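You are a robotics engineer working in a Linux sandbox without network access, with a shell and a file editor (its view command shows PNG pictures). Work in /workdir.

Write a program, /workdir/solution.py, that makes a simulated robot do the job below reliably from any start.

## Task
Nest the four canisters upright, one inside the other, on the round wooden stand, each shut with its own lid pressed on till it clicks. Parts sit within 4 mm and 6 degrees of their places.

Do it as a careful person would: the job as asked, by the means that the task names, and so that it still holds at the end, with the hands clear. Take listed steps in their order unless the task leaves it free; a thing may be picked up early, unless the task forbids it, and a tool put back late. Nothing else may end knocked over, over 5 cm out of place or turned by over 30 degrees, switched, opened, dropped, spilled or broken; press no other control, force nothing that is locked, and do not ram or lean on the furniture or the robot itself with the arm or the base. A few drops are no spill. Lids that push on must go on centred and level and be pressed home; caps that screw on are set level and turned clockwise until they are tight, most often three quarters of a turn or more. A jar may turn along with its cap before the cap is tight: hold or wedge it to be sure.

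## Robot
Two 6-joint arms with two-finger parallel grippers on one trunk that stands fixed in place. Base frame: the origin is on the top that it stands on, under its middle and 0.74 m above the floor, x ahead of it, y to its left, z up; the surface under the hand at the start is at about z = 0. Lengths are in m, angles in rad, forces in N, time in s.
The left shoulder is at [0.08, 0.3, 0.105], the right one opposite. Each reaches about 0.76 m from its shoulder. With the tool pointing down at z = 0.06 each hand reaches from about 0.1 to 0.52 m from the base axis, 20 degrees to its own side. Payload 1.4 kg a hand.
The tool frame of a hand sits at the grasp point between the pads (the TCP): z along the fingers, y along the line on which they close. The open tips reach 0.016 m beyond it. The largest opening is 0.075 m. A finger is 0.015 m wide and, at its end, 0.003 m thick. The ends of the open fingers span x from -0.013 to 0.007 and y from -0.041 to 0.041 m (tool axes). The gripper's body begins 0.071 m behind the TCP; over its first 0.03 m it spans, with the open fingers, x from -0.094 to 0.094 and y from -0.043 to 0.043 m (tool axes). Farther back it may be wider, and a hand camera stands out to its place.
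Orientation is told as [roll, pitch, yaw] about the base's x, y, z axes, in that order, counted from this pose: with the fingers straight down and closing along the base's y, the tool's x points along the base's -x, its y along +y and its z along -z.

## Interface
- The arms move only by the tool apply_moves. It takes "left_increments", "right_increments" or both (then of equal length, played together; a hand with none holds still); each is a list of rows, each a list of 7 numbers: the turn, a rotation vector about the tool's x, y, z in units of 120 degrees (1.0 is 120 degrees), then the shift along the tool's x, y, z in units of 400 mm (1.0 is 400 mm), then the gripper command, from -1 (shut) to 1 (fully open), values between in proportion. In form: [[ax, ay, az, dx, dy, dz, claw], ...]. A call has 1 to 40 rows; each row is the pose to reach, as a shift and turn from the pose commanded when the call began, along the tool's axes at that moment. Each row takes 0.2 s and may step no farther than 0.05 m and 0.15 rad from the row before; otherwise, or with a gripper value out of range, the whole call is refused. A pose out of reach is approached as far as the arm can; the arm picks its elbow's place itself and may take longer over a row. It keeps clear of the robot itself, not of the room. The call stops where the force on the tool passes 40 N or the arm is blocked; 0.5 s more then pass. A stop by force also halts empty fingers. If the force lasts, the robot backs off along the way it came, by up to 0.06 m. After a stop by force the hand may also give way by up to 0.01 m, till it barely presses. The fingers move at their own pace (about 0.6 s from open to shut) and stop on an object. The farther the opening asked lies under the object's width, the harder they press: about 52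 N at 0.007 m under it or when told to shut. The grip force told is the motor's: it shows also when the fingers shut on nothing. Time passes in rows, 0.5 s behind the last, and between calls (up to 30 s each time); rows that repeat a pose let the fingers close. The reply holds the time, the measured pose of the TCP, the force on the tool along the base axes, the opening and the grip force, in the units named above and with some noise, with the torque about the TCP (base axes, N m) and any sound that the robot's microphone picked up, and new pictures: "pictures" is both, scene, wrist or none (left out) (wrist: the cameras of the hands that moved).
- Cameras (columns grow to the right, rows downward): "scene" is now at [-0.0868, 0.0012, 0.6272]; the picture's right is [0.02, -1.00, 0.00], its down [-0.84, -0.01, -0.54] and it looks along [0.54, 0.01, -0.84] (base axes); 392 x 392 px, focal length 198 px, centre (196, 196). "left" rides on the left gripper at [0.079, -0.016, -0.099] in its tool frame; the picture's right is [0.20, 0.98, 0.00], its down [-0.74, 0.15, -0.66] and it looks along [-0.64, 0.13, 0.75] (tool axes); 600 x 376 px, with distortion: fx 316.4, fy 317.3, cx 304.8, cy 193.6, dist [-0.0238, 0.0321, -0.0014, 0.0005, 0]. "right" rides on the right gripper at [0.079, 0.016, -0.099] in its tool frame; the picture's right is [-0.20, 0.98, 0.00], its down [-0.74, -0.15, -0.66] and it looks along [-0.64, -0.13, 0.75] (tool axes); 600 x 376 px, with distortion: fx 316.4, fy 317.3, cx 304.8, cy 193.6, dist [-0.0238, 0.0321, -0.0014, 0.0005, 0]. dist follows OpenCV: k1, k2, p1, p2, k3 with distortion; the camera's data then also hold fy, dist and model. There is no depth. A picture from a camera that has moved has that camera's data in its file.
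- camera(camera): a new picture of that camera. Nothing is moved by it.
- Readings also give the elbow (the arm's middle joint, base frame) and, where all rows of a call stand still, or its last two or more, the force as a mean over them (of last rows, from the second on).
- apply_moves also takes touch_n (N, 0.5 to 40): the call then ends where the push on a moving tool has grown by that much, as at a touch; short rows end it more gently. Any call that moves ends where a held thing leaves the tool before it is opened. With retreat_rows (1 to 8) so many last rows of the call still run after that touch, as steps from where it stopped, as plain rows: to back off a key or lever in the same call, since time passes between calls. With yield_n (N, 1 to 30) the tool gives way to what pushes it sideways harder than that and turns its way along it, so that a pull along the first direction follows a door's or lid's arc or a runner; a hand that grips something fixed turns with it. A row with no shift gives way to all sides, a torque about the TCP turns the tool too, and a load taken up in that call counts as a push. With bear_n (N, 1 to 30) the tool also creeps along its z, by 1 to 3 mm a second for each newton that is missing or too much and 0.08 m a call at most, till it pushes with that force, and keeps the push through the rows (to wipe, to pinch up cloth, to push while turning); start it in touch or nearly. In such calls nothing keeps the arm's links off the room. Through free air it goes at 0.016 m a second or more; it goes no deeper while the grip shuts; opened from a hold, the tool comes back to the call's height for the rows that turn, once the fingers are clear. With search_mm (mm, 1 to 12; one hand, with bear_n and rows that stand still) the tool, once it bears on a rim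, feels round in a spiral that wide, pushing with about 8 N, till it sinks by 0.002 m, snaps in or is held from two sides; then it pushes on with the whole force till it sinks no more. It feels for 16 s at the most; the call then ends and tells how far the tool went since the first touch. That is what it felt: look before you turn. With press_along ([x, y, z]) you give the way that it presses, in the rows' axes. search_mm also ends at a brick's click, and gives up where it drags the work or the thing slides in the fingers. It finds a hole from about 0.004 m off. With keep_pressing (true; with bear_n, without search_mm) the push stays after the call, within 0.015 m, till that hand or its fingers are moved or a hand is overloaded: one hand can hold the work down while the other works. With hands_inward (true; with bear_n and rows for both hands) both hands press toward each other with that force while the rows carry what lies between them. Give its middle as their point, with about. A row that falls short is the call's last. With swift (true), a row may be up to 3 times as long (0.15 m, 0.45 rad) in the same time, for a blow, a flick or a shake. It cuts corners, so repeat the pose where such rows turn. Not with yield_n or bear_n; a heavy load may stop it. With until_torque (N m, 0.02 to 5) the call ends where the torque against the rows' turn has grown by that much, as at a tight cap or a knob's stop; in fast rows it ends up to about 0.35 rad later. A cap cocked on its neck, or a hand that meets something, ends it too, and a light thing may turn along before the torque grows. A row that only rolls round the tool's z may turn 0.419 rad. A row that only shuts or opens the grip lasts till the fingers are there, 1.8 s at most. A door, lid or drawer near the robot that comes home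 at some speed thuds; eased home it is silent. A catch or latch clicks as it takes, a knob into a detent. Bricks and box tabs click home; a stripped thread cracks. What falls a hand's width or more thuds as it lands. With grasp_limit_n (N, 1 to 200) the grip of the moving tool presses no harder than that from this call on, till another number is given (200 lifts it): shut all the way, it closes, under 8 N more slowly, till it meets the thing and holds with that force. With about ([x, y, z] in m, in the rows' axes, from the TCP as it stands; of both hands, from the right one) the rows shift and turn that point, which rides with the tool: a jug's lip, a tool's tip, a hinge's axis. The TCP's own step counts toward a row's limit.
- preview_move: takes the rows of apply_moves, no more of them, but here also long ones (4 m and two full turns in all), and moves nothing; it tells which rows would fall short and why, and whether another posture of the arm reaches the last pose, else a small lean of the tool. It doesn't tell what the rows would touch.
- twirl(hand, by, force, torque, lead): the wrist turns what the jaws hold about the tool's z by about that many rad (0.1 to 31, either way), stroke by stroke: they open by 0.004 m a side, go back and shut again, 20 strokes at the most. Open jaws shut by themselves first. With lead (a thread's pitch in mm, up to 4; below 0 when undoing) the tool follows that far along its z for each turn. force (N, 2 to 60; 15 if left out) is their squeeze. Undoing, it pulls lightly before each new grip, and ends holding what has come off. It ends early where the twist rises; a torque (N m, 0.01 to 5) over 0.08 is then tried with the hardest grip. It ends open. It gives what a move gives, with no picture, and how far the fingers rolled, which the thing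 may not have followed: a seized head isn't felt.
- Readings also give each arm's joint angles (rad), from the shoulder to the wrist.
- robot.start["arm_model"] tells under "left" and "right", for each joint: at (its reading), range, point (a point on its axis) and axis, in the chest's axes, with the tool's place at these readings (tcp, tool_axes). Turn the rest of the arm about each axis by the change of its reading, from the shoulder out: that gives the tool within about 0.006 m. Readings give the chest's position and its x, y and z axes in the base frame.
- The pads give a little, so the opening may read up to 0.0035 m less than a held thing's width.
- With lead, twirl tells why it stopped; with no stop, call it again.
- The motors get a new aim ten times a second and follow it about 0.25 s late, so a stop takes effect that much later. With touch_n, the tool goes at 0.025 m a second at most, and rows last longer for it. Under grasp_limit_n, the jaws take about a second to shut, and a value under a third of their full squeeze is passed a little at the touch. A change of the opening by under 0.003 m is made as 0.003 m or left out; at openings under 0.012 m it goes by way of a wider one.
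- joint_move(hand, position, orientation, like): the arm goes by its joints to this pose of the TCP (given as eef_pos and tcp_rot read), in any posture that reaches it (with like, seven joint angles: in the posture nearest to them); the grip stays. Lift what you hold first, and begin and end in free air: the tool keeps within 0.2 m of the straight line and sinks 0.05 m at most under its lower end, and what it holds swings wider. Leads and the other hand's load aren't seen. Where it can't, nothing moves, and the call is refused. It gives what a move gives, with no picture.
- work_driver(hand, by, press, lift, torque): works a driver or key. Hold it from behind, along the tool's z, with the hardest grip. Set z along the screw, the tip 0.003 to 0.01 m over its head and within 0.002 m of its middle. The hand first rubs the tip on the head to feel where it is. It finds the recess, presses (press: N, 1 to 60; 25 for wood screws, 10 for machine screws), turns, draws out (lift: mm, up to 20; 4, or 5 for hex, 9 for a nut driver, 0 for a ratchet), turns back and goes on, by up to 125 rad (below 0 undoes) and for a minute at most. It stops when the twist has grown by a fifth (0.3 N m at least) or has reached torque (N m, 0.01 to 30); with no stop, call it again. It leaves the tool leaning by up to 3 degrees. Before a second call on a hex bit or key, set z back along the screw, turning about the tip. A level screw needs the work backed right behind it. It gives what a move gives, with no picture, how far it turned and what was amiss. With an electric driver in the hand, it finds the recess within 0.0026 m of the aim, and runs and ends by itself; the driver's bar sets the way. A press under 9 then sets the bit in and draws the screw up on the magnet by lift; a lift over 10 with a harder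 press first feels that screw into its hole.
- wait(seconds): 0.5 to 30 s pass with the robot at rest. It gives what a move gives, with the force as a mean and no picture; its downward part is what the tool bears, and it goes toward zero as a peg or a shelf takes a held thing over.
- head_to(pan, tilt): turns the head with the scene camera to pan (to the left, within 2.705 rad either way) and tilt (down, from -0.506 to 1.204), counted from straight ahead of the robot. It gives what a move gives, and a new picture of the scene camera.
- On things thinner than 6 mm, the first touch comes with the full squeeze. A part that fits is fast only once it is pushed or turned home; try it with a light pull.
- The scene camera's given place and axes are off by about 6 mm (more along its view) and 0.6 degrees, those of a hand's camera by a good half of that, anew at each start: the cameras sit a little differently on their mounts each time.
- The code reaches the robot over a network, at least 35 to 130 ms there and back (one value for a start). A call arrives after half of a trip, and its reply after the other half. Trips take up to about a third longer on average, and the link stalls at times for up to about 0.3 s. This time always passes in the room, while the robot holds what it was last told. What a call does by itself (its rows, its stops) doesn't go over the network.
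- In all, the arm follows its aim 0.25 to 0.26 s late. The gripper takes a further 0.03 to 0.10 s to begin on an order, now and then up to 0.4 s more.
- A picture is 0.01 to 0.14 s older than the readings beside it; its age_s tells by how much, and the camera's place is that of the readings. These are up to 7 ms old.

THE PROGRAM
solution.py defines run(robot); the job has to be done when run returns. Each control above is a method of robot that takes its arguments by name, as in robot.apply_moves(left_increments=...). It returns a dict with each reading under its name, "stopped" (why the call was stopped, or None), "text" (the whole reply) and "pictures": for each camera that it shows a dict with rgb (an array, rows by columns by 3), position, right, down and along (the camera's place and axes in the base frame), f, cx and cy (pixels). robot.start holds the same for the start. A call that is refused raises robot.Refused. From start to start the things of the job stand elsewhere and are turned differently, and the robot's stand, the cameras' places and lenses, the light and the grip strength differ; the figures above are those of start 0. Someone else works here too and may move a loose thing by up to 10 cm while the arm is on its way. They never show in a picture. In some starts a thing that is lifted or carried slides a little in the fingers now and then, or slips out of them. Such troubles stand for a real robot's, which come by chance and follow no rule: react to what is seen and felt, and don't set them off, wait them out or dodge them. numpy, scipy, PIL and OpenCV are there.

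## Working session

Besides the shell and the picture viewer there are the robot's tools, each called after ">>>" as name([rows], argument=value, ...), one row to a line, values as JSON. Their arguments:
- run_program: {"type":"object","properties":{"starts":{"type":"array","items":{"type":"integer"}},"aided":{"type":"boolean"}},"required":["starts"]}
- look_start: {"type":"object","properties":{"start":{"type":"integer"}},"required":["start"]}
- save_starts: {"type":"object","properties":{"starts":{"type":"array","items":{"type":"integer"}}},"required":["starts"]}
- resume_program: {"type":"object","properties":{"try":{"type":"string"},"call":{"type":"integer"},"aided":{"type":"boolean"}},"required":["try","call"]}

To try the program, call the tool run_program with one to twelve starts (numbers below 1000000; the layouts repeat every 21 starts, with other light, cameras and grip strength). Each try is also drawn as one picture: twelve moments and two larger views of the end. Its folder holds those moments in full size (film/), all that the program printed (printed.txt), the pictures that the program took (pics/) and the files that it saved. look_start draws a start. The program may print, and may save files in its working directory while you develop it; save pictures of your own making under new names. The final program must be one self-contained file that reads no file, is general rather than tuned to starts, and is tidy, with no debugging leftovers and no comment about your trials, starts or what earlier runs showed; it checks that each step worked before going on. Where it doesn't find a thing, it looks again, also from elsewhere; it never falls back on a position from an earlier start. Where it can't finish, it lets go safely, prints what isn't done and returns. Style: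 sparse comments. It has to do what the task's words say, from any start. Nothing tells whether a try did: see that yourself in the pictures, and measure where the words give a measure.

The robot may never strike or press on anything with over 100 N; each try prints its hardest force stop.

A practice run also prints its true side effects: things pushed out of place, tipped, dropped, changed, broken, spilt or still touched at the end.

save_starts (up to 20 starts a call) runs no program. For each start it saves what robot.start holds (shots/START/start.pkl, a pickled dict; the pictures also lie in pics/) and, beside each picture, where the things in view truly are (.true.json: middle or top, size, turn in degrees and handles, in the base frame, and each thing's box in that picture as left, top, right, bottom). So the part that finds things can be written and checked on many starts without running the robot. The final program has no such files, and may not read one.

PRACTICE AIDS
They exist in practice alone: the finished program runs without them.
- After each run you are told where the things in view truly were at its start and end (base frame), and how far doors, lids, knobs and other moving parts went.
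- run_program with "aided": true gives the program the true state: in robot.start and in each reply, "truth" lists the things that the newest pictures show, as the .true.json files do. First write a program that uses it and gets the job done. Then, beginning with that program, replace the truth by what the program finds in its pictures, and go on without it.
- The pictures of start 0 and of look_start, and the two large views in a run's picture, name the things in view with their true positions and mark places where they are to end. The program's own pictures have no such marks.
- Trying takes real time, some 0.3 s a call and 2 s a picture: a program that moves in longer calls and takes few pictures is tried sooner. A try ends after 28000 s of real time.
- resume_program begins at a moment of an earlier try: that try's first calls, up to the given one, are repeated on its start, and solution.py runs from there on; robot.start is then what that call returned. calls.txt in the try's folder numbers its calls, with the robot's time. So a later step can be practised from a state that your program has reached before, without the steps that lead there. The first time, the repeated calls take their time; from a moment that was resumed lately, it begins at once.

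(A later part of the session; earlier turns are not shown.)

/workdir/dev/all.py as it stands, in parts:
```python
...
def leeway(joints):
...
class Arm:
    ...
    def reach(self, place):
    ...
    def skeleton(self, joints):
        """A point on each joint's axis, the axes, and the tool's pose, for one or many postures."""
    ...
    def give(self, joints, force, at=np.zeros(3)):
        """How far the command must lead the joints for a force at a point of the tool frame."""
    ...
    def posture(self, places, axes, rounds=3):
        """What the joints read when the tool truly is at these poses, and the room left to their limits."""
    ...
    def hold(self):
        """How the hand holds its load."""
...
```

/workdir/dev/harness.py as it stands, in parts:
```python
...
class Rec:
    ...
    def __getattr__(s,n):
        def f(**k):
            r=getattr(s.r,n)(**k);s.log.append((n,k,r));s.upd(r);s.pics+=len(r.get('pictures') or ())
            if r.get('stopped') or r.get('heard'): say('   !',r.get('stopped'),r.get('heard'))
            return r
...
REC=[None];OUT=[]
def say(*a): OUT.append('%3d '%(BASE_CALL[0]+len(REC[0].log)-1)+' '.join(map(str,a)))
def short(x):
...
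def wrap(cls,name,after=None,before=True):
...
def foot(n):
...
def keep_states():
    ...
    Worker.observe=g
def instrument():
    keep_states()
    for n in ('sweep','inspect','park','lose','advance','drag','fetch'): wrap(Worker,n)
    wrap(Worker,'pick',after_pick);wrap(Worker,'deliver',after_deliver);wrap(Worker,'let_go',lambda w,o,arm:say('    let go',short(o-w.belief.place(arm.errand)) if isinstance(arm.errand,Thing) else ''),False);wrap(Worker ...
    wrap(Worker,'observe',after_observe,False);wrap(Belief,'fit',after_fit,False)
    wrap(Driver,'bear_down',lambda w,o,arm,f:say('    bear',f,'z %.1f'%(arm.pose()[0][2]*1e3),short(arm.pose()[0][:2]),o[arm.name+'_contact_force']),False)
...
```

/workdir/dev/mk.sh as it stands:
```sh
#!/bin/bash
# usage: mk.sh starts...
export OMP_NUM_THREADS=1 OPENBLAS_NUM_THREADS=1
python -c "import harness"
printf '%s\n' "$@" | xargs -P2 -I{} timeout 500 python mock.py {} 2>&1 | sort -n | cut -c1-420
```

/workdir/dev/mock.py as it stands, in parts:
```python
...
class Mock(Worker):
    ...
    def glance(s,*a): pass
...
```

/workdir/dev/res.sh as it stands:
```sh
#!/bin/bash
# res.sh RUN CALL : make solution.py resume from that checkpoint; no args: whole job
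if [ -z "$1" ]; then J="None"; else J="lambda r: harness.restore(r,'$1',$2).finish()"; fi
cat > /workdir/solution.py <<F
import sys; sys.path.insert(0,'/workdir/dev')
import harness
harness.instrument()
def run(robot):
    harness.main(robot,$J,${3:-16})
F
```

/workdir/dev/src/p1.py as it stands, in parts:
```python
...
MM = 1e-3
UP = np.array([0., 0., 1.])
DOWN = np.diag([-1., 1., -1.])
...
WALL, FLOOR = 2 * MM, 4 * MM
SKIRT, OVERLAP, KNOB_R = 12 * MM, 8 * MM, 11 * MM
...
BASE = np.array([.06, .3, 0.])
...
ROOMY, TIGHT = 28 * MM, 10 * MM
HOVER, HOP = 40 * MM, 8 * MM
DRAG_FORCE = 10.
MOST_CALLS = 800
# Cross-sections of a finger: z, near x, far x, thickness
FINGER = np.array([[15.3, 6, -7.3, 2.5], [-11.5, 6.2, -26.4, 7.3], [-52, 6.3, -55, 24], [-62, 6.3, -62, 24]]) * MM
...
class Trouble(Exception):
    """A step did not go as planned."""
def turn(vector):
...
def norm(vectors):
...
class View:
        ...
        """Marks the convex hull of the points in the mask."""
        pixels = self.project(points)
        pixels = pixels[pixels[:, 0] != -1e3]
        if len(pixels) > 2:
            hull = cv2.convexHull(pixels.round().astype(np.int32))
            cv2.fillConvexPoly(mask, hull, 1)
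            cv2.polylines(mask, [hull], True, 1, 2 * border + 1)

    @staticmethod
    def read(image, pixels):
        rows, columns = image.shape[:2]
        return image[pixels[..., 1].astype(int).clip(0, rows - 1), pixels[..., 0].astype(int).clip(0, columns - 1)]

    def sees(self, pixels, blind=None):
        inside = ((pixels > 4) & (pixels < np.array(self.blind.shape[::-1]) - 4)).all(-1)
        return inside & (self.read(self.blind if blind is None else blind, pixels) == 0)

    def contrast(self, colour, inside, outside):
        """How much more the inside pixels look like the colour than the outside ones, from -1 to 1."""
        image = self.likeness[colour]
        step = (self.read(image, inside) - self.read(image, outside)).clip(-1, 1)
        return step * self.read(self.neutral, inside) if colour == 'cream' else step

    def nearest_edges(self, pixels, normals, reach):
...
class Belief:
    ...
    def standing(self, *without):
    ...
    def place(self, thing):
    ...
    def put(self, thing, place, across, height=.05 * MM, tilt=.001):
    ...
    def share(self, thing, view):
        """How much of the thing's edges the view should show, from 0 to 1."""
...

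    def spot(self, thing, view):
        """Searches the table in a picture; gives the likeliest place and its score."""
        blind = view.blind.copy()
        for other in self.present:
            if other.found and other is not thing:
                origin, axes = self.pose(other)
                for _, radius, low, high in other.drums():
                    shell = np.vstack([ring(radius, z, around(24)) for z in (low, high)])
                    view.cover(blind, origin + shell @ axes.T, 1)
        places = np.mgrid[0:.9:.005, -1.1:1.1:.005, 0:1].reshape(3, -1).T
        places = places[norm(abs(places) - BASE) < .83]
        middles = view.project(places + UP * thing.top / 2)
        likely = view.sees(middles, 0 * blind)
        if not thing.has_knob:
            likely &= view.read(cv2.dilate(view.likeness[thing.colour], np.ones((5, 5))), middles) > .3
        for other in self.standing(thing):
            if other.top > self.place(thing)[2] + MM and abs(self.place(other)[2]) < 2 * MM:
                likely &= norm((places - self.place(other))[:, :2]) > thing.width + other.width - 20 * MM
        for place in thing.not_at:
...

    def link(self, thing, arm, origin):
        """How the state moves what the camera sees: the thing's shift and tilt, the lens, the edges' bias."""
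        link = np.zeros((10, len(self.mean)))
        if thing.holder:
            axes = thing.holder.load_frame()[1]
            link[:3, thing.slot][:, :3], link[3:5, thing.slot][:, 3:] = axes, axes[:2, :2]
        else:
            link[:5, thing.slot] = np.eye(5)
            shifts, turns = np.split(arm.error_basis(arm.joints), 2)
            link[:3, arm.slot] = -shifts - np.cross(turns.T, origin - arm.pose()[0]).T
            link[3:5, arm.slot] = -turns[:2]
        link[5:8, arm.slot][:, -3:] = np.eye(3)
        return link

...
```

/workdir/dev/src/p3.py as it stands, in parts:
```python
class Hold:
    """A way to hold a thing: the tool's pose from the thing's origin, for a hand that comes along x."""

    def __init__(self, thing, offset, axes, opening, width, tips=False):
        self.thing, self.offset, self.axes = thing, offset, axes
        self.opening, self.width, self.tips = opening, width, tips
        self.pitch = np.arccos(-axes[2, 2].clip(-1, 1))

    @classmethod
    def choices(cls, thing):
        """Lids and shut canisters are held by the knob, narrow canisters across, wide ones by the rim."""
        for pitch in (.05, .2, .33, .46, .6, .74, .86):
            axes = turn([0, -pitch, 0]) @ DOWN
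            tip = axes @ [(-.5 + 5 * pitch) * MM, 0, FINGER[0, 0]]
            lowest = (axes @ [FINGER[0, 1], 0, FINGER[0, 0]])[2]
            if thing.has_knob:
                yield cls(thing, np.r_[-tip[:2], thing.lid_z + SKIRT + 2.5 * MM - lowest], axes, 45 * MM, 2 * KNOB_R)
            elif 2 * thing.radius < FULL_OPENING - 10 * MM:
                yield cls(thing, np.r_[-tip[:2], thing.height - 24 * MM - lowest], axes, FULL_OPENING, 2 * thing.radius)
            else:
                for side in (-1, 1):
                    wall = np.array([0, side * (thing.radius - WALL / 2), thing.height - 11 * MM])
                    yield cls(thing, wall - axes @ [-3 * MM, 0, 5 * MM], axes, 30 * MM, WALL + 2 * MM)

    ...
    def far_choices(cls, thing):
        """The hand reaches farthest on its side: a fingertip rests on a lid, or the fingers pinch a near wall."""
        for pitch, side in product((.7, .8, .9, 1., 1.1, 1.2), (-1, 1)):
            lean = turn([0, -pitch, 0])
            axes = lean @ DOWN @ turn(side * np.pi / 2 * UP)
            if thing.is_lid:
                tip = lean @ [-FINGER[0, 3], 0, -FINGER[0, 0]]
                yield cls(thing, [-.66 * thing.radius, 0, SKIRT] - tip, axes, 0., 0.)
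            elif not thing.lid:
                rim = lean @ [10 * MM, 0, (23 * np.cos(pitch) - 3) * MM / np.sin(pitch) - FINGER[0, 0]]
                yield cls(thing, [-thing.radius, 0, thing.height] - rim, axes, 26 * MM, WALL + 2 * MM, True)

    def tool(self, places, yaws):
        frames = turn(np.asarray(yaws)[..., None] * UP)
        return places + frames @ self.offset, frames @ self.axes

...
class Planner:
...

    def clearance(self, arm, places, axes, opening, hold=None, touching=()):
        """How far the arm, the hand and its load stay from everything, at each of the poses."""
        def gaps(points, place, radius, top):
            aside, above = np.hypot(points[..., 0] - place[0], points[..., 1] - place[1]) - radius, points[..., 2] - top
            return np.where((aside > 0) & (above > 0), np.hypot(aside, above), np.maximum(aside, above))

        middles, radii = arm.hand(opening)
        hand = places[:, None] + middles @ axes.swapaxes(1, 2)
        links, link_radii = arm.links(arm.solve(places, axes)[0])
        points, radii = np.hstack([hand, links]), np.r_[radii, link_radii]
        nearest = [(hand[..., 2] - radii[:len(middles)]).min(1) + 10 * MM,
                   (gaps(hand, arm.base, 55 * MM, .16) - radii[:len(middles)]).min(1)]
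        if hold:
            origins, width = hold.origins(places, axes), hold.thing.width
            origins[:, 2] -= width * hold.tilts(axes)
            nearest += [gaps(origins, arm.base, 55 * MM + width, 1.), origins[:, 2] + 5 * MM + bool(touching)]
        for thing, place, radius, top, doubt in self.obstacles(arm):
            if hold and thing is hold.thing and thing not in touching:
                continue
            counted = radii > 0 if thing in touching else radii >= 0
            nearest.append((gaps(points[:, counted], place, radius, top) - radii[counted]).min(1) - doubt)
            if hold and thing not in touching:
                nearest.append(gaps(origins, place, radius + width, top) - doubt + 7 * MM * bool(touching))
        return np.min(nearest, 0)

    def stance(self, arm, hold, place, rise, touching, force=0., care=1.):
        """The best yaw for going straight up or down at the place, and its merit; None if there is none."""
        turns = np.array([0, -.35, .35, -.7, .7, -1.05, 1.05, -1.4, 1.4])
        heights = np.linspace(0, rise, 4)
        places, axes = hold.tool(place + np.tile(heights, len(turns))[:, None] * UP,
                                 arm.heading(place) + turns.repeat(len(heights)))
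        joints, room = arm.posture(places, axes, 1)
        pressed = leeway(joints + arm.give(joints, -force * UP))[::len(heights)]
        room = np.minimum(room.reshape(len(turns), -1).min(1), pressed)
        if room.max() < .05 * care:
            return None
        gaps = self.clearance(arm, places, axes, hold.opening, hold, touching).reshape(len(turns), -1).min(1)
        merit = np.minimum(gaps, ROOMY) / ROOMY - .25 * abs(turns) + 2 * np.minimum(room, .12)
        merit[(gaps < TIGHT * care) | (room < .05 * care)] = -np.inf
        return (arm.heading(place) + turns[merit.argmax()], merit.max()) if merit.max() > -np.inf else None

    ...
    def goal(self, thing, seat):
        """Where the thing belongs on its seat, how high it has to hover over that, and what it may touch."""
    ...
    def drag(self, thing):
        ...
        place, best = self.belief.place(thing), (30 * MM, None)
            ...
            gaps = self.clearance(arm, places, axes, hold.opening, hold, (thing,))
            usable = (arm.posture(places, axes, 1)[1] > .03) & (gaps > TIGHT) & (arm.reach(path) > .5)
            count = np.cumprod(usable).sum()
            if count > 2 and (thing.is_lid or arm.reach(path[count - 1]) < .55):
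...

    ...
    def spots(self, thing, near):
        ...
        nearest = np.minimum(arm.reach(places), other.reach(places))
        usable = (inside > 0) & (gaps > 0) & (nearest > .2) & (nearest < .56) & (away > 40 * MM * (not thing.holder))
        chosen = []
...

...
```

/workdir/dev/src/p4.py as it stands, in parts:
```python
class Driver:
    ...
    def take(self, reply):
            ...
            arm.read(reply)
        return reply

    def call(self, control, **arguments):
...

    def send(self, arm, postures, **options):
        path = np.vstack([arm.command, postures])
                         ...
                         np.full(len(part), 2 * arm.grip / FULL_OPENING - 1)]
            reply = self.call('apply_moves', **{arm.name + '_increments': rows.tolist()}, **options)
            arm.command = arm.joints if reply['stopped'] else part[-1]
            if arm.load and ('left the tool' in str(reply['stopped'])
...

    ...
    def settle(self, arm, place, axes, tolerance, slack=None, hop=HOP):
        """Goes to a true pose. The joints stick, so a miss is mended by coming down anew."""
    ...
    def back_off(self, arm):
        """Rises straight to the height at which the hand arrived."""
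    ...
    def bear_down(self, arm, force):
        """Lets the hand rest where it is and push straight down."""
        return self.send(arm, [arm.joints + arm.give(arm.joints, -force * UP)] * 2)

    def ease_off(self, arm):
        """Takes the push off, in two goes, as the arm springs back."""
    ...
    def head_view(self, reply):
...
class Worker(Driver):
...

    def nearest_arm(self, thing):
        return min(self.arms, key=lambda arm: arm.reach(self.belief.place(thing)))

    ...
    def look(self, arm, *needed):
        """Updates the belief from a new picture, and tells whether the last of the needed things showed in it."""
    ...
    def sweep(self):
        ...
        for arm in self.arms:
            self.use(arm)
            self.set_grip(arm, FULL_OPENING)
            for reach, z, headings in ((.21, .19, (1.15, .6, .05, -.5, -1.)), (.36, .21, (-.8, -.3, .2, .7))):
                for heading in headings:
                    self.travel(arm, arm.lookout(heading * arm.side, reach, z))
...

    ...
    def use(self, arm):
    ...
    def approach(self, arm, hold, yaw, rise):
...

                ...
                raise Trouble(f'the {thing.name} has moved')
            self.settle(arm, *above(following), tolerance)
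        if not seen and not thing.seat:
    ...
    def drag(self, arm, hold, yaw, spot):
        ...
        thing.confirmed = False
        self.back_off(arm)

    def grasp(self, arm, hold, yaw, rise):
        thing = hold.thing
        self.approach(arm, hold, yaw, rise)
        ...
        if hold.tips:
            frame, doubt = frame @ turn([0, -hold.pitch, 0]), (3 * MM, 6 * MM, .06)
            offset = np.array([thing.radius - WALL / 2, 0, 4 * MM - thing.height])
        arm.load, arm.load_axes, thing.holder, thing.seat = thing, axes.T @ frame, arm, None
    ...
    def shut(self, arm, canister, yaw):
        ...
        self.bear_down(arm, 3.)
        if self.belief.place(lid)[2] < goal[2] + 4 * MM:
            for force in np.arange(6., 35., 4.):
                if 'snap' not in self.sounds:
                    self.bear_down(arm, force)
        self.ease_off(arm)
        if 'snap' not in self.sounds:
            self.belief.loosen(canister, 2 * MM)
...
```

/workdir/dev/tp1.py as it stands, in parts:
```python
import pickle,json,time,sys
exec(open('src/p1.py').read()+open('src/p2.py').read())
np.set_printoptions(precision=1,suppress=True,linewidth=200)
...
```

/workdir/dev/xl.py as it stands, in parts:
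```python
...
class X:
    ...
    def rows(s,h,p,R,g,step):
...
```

```bash
cd /workdir/dev && python - <<'E'
p=open('src/p3.py').read()
a=p.index("        for pitch, side in product((.7, .8");b=p.index("    def tool(self")
p=p[:a]+'''        for pitch, side in product(np.arange(.7, 1.21, .05), (-1, 1)):
            lean, sin, cos = turn([0, -pitch, 0]), np.sin(pitch), np.cos(pitch)
            axes = lean @ DOWN @ turn(side * np.pi / 2 * UP)
            if thing.is_lid:
                tip = lean @ [-FINGER[0, 3], 0, -FINGER[0, 0]]
                yield cls(thing, [-.66 * thing.radius, 0, SKIRT] - tip, axes, 0., 0.)
            elif not thing.lid:
                z = PINCHED * thing.height * cos
                opening = ((thing.height - z) * sin + 5 * MM) / (1 - sin ** 2 / 2)
                tips = [-thing.radius - 2 * MM + cos * opening / 2, 0, z]
                yield cls(thing, tips - FINGER[0, 0] * axes[:, 2], axes, opening, WALL + 2 * MM, True)

'''+p[b:]
p=p.replace("""            usable = (arm.posture(places, axes, 1)[1] > .03) & (gaps > TIGHT) & (arm.reach(path) > .5)
""","""            usable = (arm.posture(places, axes, 1)[1] > .03) & (gaps > TIGHT + 2 * MM) & (arm.reach(path) > .5)
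""")
p=p.replace("thing.lid_z + SKIRT + 2.5 * MM - lowest","thing.lid_z + SKIRT + 3.5 * MM - lowest")
# body
a=p.index("        def gaps(points");b=p.index("        middles, radii = arm.hand(opening)")
p=p[:a]+p[b:]
p=p.replace('''class Hold:
''','''def gaps(points, place, radius, top):
    """How far the points are from an upright cylinder."""
    aside, above = np.hypot(points[..., 0] - place[0], points[..., 1] - place[1]) - radius, points[..., 2] - top
    return np.where((aside > 0) & (above > 0), np.hypot(aside, above), np.maximum(aside, above))


class Hold:
''').replace("def gaps(points","def distance(points").replace("gaps(hand,","distance(hand,").replace("gaps(origins,","distance(origins,").replace("gaps(points[","distance(points[")
p=p.replace('''        nearest = [(hand[..., 2] - radii[:len(middles)]).min(1) + 10 * MM,
                   (distance(hand, arm.base, 55 * MM, .16) - radii[:len(middles)]).min(1)]
''','''        nearest = [(hand[..., 2] - radii[:len(middles)]).min(1) + 10 * MM, self.from_body(arm, places, axes)]
''')
p=p.replace('''    def clearance(self''','''    @staticmethod
    def from_body(arm, places, axes):
        """How far the hand stays from the zones round the robot's body, which it refuses to enter."""
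        middles, radii = arm.hand(30 * MM)
        hand = places[:, None] + middles @ axes.swapaxes(1, 2)
        return (np.minimum(distance(hand, arm.base, 70 * MM, .16), distance(hand, 0 * UP, 60 * MM, 1.)) - radii).min(1)

    def clearance(self''')
p=p.replace('''        pressed = leeway(joints + arm.give(joints, -force * UP))[::len(heights)]
        room = np.minimum(room.reshape(len(turns), -1).min(1), pressed)
''','''        pressed = (joints + arm.give(joints, -force * UP))[::len(heights)]
        room = np.minimum(room.reshape(len(turns), -1).min(1), leeway(pressed))
''')
p=p.replace('''        merit = np.minimum(gaps, ROOMY) / ROOMY''','''        gaps = np.minimum(gaps, self.from_body(arm, *arm.skeleton(pressed)[2]))
        merit = np.minimum(gaps, ROOMY) / ROOMY''')
p=p.replace("(nearest > .2) & (nearest < .56)","(nearest > .24) & (nearest < .56)")
open('src/p3.py','w').write(p)
p=open('src/p1.py').read()
p=p.replace("DRAG_FORCE = 10.\n","DRAG_FORCE = 10.\nPINCHED = .75\n")
open('src/p1.py','w').write(p)
p=open('src/p4.py').read()
p=p.replace("offset = np.array([thing.radius - WALL / 2, 0, 4 * MM - thing.height])","offset = np.array([thing.radius - WALL / 2, 0, -FINGER[0, 0] - PINCHED * thing.height])")
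p=p.replace("(3 * MM, 6 * MM, .06)","(3 * MM, 4 * MM, .06)")
p=p.replace("def send(self, arm, postures, **options):","def send(self, arm, postures, preview=False, **options):")
p=p.replace("""            reply = self.call('apply_moves', **{arm.name + '_increments': rows.tolist()}, **options)
""","""            moves = {arm.name + '_increments': rows.tolist()}
            if preview and 'fall short' in self.robot.preview_move(**moves)['text']:
                raise Trouble('the arm cannot press there')
            reply = self.call('apply_moves', **moves, **options)
""")
p=p.replace("[arm.joints + arm.give(arm.joints, -force * UP)] * 2)","[arm.joints + arm.give(arm.joints, -force * UP)] * 2, preview=force > 0)")
p=p.replace("""        if self.belief.place(lid)[2] < goal[2] + 4 * MM:
            for force in np.arange(6., 35., 4.):
                if 'snap' not in self.sounds:
                    self.bear_down(arm, force)
        self.ease_off(arm)
""","""        try:
            for force in np.arange(6., 35., 4.) if self.belief.place(lid)[2] < goal[2] + 4 * MM else ():
                if 'snap' not in self.sounds:
                    self.bear_down(arm, force)
        finally:
            self.ease_off(arm)
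""")
p=p.replace("self.settle(arm, *above(following), tolerance)","self.settle(arm, *above(following), tolerance, 1.5 * tolerance)")
open('src/p4.py','w').write(p)
p=open('harness.py').read()
p=p.replace("""        def f(**k):
""","""        if n=='preview_move': return s.r.preview_move
        def f(**k):
""").replace("""            return r
        return f""","""            if 'out of reach' in r['text']: say('   ! short',r['text'].split('as far as the arm can:')[1].split('\\n')[0][:120])
            return r
        return f""")
open('harness.py','w').write(p)
E
grep -n "distance" src/p1.py | head; ./mk.sh $(seq 0 20)
```

```text
481:        share, distance = self.share(thing, view), norm(view.eye - origin)
482:        if share < .2 or distance > .65:
485:        noise = np.diag(np.r_[[.1 * MM + distance * 1.3e-3] * 3, .004, .004, 1e-4, .1, .1, .3, .3] ** 2)
0 OK   r:tea/0.05>(0.30,-0.02) l:tin/0.05 l:tea/0.05 r:sma/0.60>(0.30,-0.02) l:sma/0.05 l:cof/0.33 r:med/0.20 r:flo/0.33 r:sug/0.74 l:lar/0.60 15s
1 OK   l:tin/0.60 r:cof/0.05>(0.18,-0.08) l:tea/0.60 l:sma/0.20 r:sug/0.60>(0.44,-0.18) r:cof/0.33 l:med/0.05>(0.16,0.08) r:med/0.20 l:flo/0.74>(0.40,0.48) l:flo/0.20 l:sug/0.86>(0.40,0.48) l:sug/0.46 l:lar/0.20 20s
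2 OK   r:tea/0.20>(0.36,0.04) l:tin/0.20 l:tea/0.05 r:sma/0.60 l:cof/0.33 r:med/0.33 r:flo/0.20 r:sug/0.60 l:lar/0.74>(0.26,0.04) r:lar/0.33 13s
3 OK   l:tea/0.33>(0.34,-0.12) r:tin/0.05 l:tea/0.46 l:sma/0.33 l:sug/0.60>(0.22,0.60) l:cof/0.33 l:med/0.20 l:flo/0.33 l:sug/0.46 l:lar/0.20 17s
4 OK   r:tea/0.74>(0.44,0.12) l:tin/0.05 l:tea/0.20 r:sma/0.86>(0.34,0.18) l:sma/0.05 l:cof/0.60 r:med/0.60 r:flo/0.20 r:sug/0.60 r:lar/0.20 15s
5 OK   r:tea/0.05>(0.32,0.00) l:tin/0.20 l:tea/0.20 r:sma/0.46>(0.34,0.02) l:sma/0.05 l:cof/0.33 r:med/0.20 r:flo/0.20 r:sug/0.60 l:DRAG lar/0.70>(0.57,0.05) l:lar/0.60>(0.28,0.02) r:lar/0.33 16s
6 OK   r:tea/0.05>(0.30,-0.02) l:tin/0.05 l:tea/0.05 r:sma/0.46 r:cof/0.33 r:med/0.05 r:flo/0.20 r:sug/0.60 r:lar/0.33 13s
7 OK   r:tea/0.05>(0.28,0.02) l:tin/0.33 l:tea/0.05 r:sma/0.74>(0.26,0.04) l:sma/0.05 l:cof/0.60 r:med/0.33 r:flo/0.20 r:sug/0.60 r:lar/0.33 16s
8 OK   l:tin/0.33 r:cof/0.46>(0.42,0.06) l:tea/0.33 l:sma/0.20 l:sug/0.46>(0.28,0.60) l:cof/0.33 l:med/0.20 l:flo/0.33 l:sug/0.46 l:lar/0.20 20s
9 OK   l:tea/0.60>(0.18,0.06) r:tin/0.05 r:tea/0.33 l:sma/0.20>(0.18,0.08) r:sma/0.20 r:cof/0.46 r:med/0.20 r:flo/0.60 r:sug/0.46 r:lar/0.20 15s
10 OK   r:tea/0.05>(0.22,0.04) l:tin/0.05 l:tea/0.05 r:DRAG sma/0.75>(0.54,-0.57) r:sma/0.60 r:cof/0.46 r:med/0.46 r:flo/0.20 r:sug/0.60 r:lar/0.60 13s
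11 OK   r:flo/0.05>(0.30,-0.42) r:tea/0.90FETCH>(0.46,-0.54) r:tin/0.60 r:tea/0.20 r:DRAG sma/0.70>(0.63,-0.29) r:sma/0.60 r:cof/0.33 r:med/0.33 r:flo/0.20 r:sug/0.60 r:lar/0.33 35s
12 OK   r:tin/0.60 r:tea/0.60 r:sma/0.46 r:sug/0.60>(0.44,-0.42) r:cof/0.60 r:med/0.20 r:flo/0.60 r:sug/0.60 r:lar/0.20 20s
13 OK   l:tin/0.86>(0.18,-0.02) r:tin/0.05 l:tea/0.46 l:sma/0.33 l:cof/0.46 l:med/0.20 l:flo/0.33 l:sug/0.60 l:lar/0.33 17s
14 OK   r:tea/0.74>(0.18,0.04) l:tin/0.05 r:tea/0.05 r:sug/0.05>(0.16,0.06) r:DRAG sma/1.05>(0.72,-0.34) r:DRAG sma/0.70>(0.64,-0.36) r:sma/0.60 l:cof/0.33 r:med/0.46 r:flo/0.20 r:sug/0.60 r:lar/0.33 28s
15 OK   l:tea/0.05>(0.32,0.00) r:tin/0.05 r:tea/0.20 l:sma/0.05>(0.34,0.00) r:sma/0.05 r:cof/0.60 r:med/0.33 l:flo/0.60 r:sug/0.46 r:lar/0.20 21s
16 OK   l:tea/0.74>(0.36,-0.08) r:tin/0.05 l:tea/0.33 l:sma/0.33 l:sug/0.86>(0.24,0.64) l:cof/0.33 l:med/0.20 l:flo/0.33 l:sug/0.46 l:lar/0.20 17s
17 OK   l:tea/0.05>(0.30,0.02) r:tin/0.33 r:tea/0.20 r:sma/0.20 r:sug/0.46>(0.30,-0.04) r:cof/0.33 r:med/0.20 r:flo/0.60 r:sug/0.46 r:lar/0.20 20s
18 OK   r:tin/0.46 r:tea/0.46 r:sma/0.33 r:sug/0.74>(0.30,0.02) r:cof/0.46 r:med/0.20 r:flo/0.46 r:sug/0.60 r:lar/0.20 16s
19 OK   l:tea/0.05>(0.34,-0.02) r:tin/0.05 r:tea/0.20 r:sma/0.20 r:cof/0.60 r:med/0.46 r:flo/0.86>(0.26,0.04) r:flo/0.20 r:sug/0.46 r:lar/0.20 17s
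20 OK   l:tin/0.33 r:cof/0.05>(0.22,-0.06) l:tea/0.33 l:sma/0.05 l:sug/0.74>(0.42,-0.16) r:cof/0.33 l:med/0.05>(0.20,-0.04) r:med/0.20 l:flo/0.33 r:sug/0.20>(0.20,-0.06) l:sug/0.46 l:lar/0.20 24s
```

```bash
cd /workdir/dev && python - <<'E'
p=open('src/p1.py').read()
p=p.replace('''    def spot(self, thing, view):
        """Searches the table in a picture; gives the likeliest place and its score."""''','''    def spot(self, thing, view, within=9.):
        """Searches the table round the thing's last place; gives the likeliest place and its score."""''')
p=p.replace("places = places[norm(abs(places) - BASE) < .83]","places = places[(norm(abs(places) - BASE) < .83) & (norm(places - self.mean[thing.slot][:3]) < within)]")
p=p.replace('''    def link(self''','''    def follow(self, thing, view):
        """Takes the place at which the thing shows, if that is clearly another one; tells whether it is."""
        place, score = self.spot(thing, view, .13)
        has_moved = score > max(self.spot(thing, view, 22 * MM)[1] + .15, .3)
        if has_moved:
            for each in [thing] + [other for other in self.present if other.seat is thing]:
                self.put(each, place + self.place(each)[2] * UP, 15 * MM)
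                each.confirmed = each.in_place = False
        return has_moved

    def link(self''')
p=p.replace("share, distance = self.share(thing, view), norm(view.eye - origin)\n        if share < .2 or distance > .65:","share, away = self.share(thing, view), norm(view.eye - origin)\n        if share < .2 or away > .65:").replace("distance * 1.3e-3","away * 1.3e-3")
open('src/p1.py','w').write(p)
p=open('src/p4.py').read()
p=p.replace('''    def nearest_arm(self''','''    def glance(self, arm):
        """Looks with the head over the arm's side of the table, and tells whether something was moved."""
        view = self.head_view(self.call('head_to', pan=.4 * arm.side, tilt=.9))
        return sum(self.belief.follow(thing, view) for thing in self.belief.standing() if not thing.seat)

    def nearest_arm(self''')
p=p.replace('''        self.use(arm)
        if hold.tips:''','''        self.use(arm)
        if self.glance(arm):
            return
        if hold.tips:''')
p=p.replace('''        self.back_off(arm)
        self.look(arm, hold.thing)
''','''        self.back_off(arm)
        self.look(arm, hold.thing)
        self.glance(arm)
''')
open('src/p4.py','w').write(p)
p=open('harness.py').read()
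p=p.replace("def instrument():\n    keep_states()\n","""SP=[]
def after_follow(b,o,t,view):
    (pl,sc),(_,st)=SP[-2:];err=norm((b.place(t)-foot(t.name))[:2])*1e3 if t.name in REC[0].T else -1
    if o: say('    => MOVED',short(t),'%.2f/%.2f err %.0f'%(sc,st,err))
    elif sc>st+.05 or err>20: say('    stays',short(t),'%.2f/%.2f err %.0f'%(sc,st,err))
def instrument():
    keep_states()
    wrap(Belief,'spot',lambda b,o,*a:SP.append(o),False);wrap(Belief,'follow',after_follow,False)
""")
open('harness.py','w').write(p)
E
./mk.sh 0 11; ./res.sh
```

```text
0 OK   r:tea/0.05>(0.30,-0.02) l:tin/0.05 l:tea/0.05 r:sma/0.60>(0.30,-0.02) l:sma/0.05 l:cof/0.33 r:med/0.20 r:flo/0.33 r:sug/0.74 l:lar/0.60 18s
11 OK   r:flo/0.05>(0.30,-0.42) r:tea/0.90FETCH>(0.46,-0.54) r:tin/0.60 r:tea/0.20 r:DRAG sma/0.70>(0.63,-0.29) r:sma/0.60 r:cof/0.33 r:med/0.33 r:flo/0.20 r:sug/0.60 r:lar/0.33 36s
```

>>> run_program(starts=[1,3,5,6,11,14], aided=true)

```text
start 1: the program ran to its end; ended at 1158 s after 509 calls; force stops 0; side effects: none; picture: runs/033_start1/film.png
truly, at the start (base frame, m): wooden stand middle [0.375, 0.25, 0.011], turned -90.0 degrees; flour canister middle [0.631, 0.381, 0.062], turned 173.0 degrees; sugar canister middle [0.55, -0.002, 0.048], turned -108.0 degrees; coffee canister middle [0.436, -0.195, 0.035], turned 82.0 degrees; tea canister middle [0.496, 0.644, 0.021], turned 105.0 degrees; large canister lid middle [0.332, 0.012, 0.014], turned 142.0 degrees; medium canister lid middle [0.402, 0.466, 0.014], turned -168.0 degrees; small canister lid middle [0.131, 0.531, 0.014], turned 36.0 degrees; tiny canister lid middle [0.259, -0.206, 0.014], turned -39.0 degrees
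truly, at the end (base frame, m): wooden stand middle [0.375, 0.25, 0.011], turned -90.0 degrees; flour canister middle [0.374, 0.249, 0.072], turned 178.0 degrees; large canister lid middle [0.374, 0.249, 0.139], turned -179.0 degrees
152 => tea [-1. 0. 15.] nudges 0; 242 => coffee [0. 0. 4.] nudges 0; 282 => MOVED large lid 0.36/0.00 err 129; 362 => flour [-2. -1. 10.] nudges 0; 431 => sugar [-1. -1. 4.] nudges 1; 444 T deliver the large lid slipped out; 487 calls 488 pics 127 real 871 cpu 69

start 3: the program ran to its end; ended at 853 s after 399 calls; force stops 0; side effects: none; picture: runs/033_start3/film.png
truly, at the start (base frame, m): wooden stand middle [0.38, 0.248, 0.011], turned -90.0 degrees; flour canister middle [0.474, 0.466, 0.062], turned -89.0 degrees; sugar canister middle [0.618, 0.17, 0.048], turned -83.0 degrees; coffee canister middle [0.44, 0.011, 0.035], turned -105.0 degrees; tea canister middle [0.369, 0.613, 0.021], turned 52.0 degrees; large canister lid middle [0.26, 0.028, 0.014], turned -174.0 degrees; medium canister lid middle [0.286, 0.435, 0.014], turned -180.0 degrees; small canister lid middle [0.214, 0.598, 0.014], turned -42.0 degrees; tiny canister lid middle [0.414, -0.218, 0.014], turned 108.0 degrees
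truly, at the end (base frame, m): wooden stand middle [0.38, 0.248, 0.011], turned -90.0 degrees; flour canister middle [0.38, 0.247, 0.072], turned -119.0 degrees; large canister lid middle [0.38, 0.247, 0.139], turned -131.0 degrees
142 => tea [ 0. -1. 4.] nudges 0; 230 => coffee [-1. 0. 4.] nudges 0; 294 => flour [ 0. -2. 10.] nudges 0; 338 => sugar [-2. 0. 4.] nudges 1; 376 calls 377 pics 99 real 683 cpu 58

start 5: the program ran to its end; ended at 1052 s after 494 calls; force stops 0; side effects: none; picture: runs/033_start5/film.png
truly, at the start (base frame, m): wooden stand middle [0.459, -0.156, 0.011], turned 0.0 degrees; flour canister middle [0.314, -0.404, 0.062], turned -62.0 degrees; sugar canister middle [0.166, -0.075, 0.048], turned -144.0 degrees; coffee canister middle [0.389, 0.183, 0.035], turned 80.0 degrees; tea canister middle [0.396, -0.593, 0.021], turned 80.0 degrees; large canister lid middle [0.678, 0.001, 0.014], turned -76.0 degrees; medium canister lid middle [0.505, -0.335, 0.014], turned 0.0 degrees; small canister lid middle [0.559, -0.484, 0.014], turned -180.0 degrees; tiny canister lid middle [0.523, 0.171, 0.014], turned 23.0 degrees
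truly, at the end (base frame, m): wooden stand middle [0.459, -0.156, 0.011], turned 0.0 degrees; flour canister middle [0.46, -0.157, 0.072], turned -42.0 degrees; large canister lid middle [0.46, -0.157, 0.139], turned -133.0 degrees
168 => tea [-2. 0. 4.] nudges 2; 277 => coffee [1. 0. 4.] nudges 1; 340 => flour [ 1. 0. 10.] nudges 0; 384 => sugar [0. 0. 4.] nudges 1; 470 calls 471 pics 118 real 794 cpu 59

start 6: the program ran to its end; ended at 773 s after 374 calls; force stops 0; side effects: none; picture: runs/033_start6/film.png
truly, at the start (base frame, m): wooden stand middle [0.375, -0.2, 0.011], turned 90.0 degrees; flour canister middle [0.279, -0.415, 0.062], turned 7.0 degrees; sugar canister middle [0.162, -0.113, 0.048], turned 99.0 degrees; coffee canister middle [0.288, 0.109, 0.035], turned 146.0 degrees; tea canister middle [0.305, -0.642, 0.021], turned 61.0 degrees; large canister lid middle [0.458, 0.003, 0.014], turned 1.0 degrees; medium canister lid middle [0.458, -0.393, 0.014], turned 6.0 degrees; small canister lid middle [0.517, -0.552, 0.014], turned 21.0 degrees; tiny canister lid middle [0.463, 0.183, 0.014], turned -123.0 degrees
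truly, at the end (base frame, m): wooden stand middle [0.375, -0.2, 0.011], turned 90.0 degrees; flour canister middle [0.376, -0.199, 0.072], turned 51.0 degrees; sugar canister middle [0.376, -0.199, 0.062], turned 94.0 degrees; large canister lid middle [0.376, -0.199, 0.139], turned -18.0 degrees; medium canister lid middle [0.376, -0.199, 0.116], turned 95.0 degrees; small canister lid middle [0.377, -0.2, 0.093], turned 70.0 degrees
132 => tea [1. 0. 4.] nudges 0; 204 => coffee [ 0. -1. 4.] nudges 0; 268 => flour [ 1. 1. 10.] nudges 0; 314 => sugar [0. 0. 4.] nudges 1; 351 calls 352 pics 93 real 608 cpu 50

start 11: the program ran to its end; ended at 891 s after 413 calls; force stops 0; side effects: none; picture: runs/033_start11/film.png
truly, at the start (base frame, m): wooden stand middle [0.424, -0.213, 0.011], turned -137.0 degrees; flour canister middle [0.312, -0.459, 0.062], turned -140.0 degrees; sugar canister middle [0.212, -0.166, 0.048], turned 138.0 degrees; coffee canister middle [0.152, 0.002, 0.035], turned 163.0 degrees; tea canister middle [0.741, -0.571, 0.021], turned -26.0 degrees; large canister lid middle [0.354, 0.055, 0.014], turned 15.0 degrees; medium canister lid middle [0.541, -0.408, 0.014], turned -42.0 degrees; small canister lid middle [0.745, -0.333, 0.014], turned 166.0 degrees; tiny canister lid middle [0.088, 0.117, 0.014], turned 87.0 degrees
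truly, at the end (base frame, m): wooden stand middle [0.424, -0.213, 0.011], turned -137.0 degrees; flour canister middle [0.425, -0.213, 0.072], turned -95.0 degrees; sugar canister middle [0.425, -0.211, 0.062], turned 150.0 degrees; coffee canister middle [0.424, -0.211, 0.052], turned 124.0 degrees; large canister lid middle [0.425, -0.213, 0.139], turned -22.0 degrees; medium canister lid middle [0.425, -0.211, 0.116], turned -17.0 degrees; tiny canister lid middle [0.425, -0.211, 0.07], turned -45.0 degrees
81 T grasp the hand is held up; 175 => tea [0. 0. 4.] nudges 0; 261 => coffee [0. 1. 4.] nudges 0; 327 => flour [ 1. 2. 10.] nudges 0; 352 => sugar [0. 0. 4.] nudges 0; 388 calls 389 pics 101 real 723 cpu 70

start 14: the program ran to its end; ended at 1042 s after 462 calls; force stops 0; side effects: none; picture: runs/033_start14/film.png
truly, at the start (base frame, m): wooden stand middle [0.407, -0.159, 0.011], turned 135.0 degrees; flour canister middle [0.418, -0.505, 0.062], turned -138.0 degrees; sugar canister middle [0.243, -0.307, 0.048], turned -24.0 degrees; coffee canister middle [0.168, -0.107, 0.035], turned -57.0 degrees; tea canister middle [0.591, -0.56, 0.021], turned 138.0 degrees; large canister lid middle [0.341, 0.085, 0.014], turned 51.0 degrees; medium canister lid middle [0.612, -0.241, 0.014], turned 58.0 degrees; small canister lid middle [0.825, -0.394, 0.014], turned -131.0 degrees; tiny canister lid middle [0.195, 0.181, 0.014], turned 39.0 degrees
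truly, at the end (base frame, m): wooden stand middle [0.407, -0.159, 0.011], turned 135.0 degrees; flour canister middle [0.406, -0.161, 0.072], turned -69.0 degrees; sugar canister middle [0.406, -0.161, 0.062], turned -44.0 degrees; coffee canister middle [0.406, -0.161, 0.052], turned -96.0 degrees; large canister lid middle [0.406, -0.161, 0.139], turned 19.0 degrees; medium canister lid middle [0.406, -0.161, 0.116], turned 75.0 degrees; small canister lid middle [0.406, -0.161, 0.093], turned -143.0 degrees
143 => tea [ 1. -1. 4.] nudges 0; 164 => MOVED medium lid 0.64/0.30 err 105; 278 => coffee [0. 0. 4.] nudges 0; 350 => flour [ 0. -2. 10.] nudges 0; 396 => sugar [-1. 0. 4.] nudges 1; 435 calls 436 pics 113 real 785 cpu 67
```

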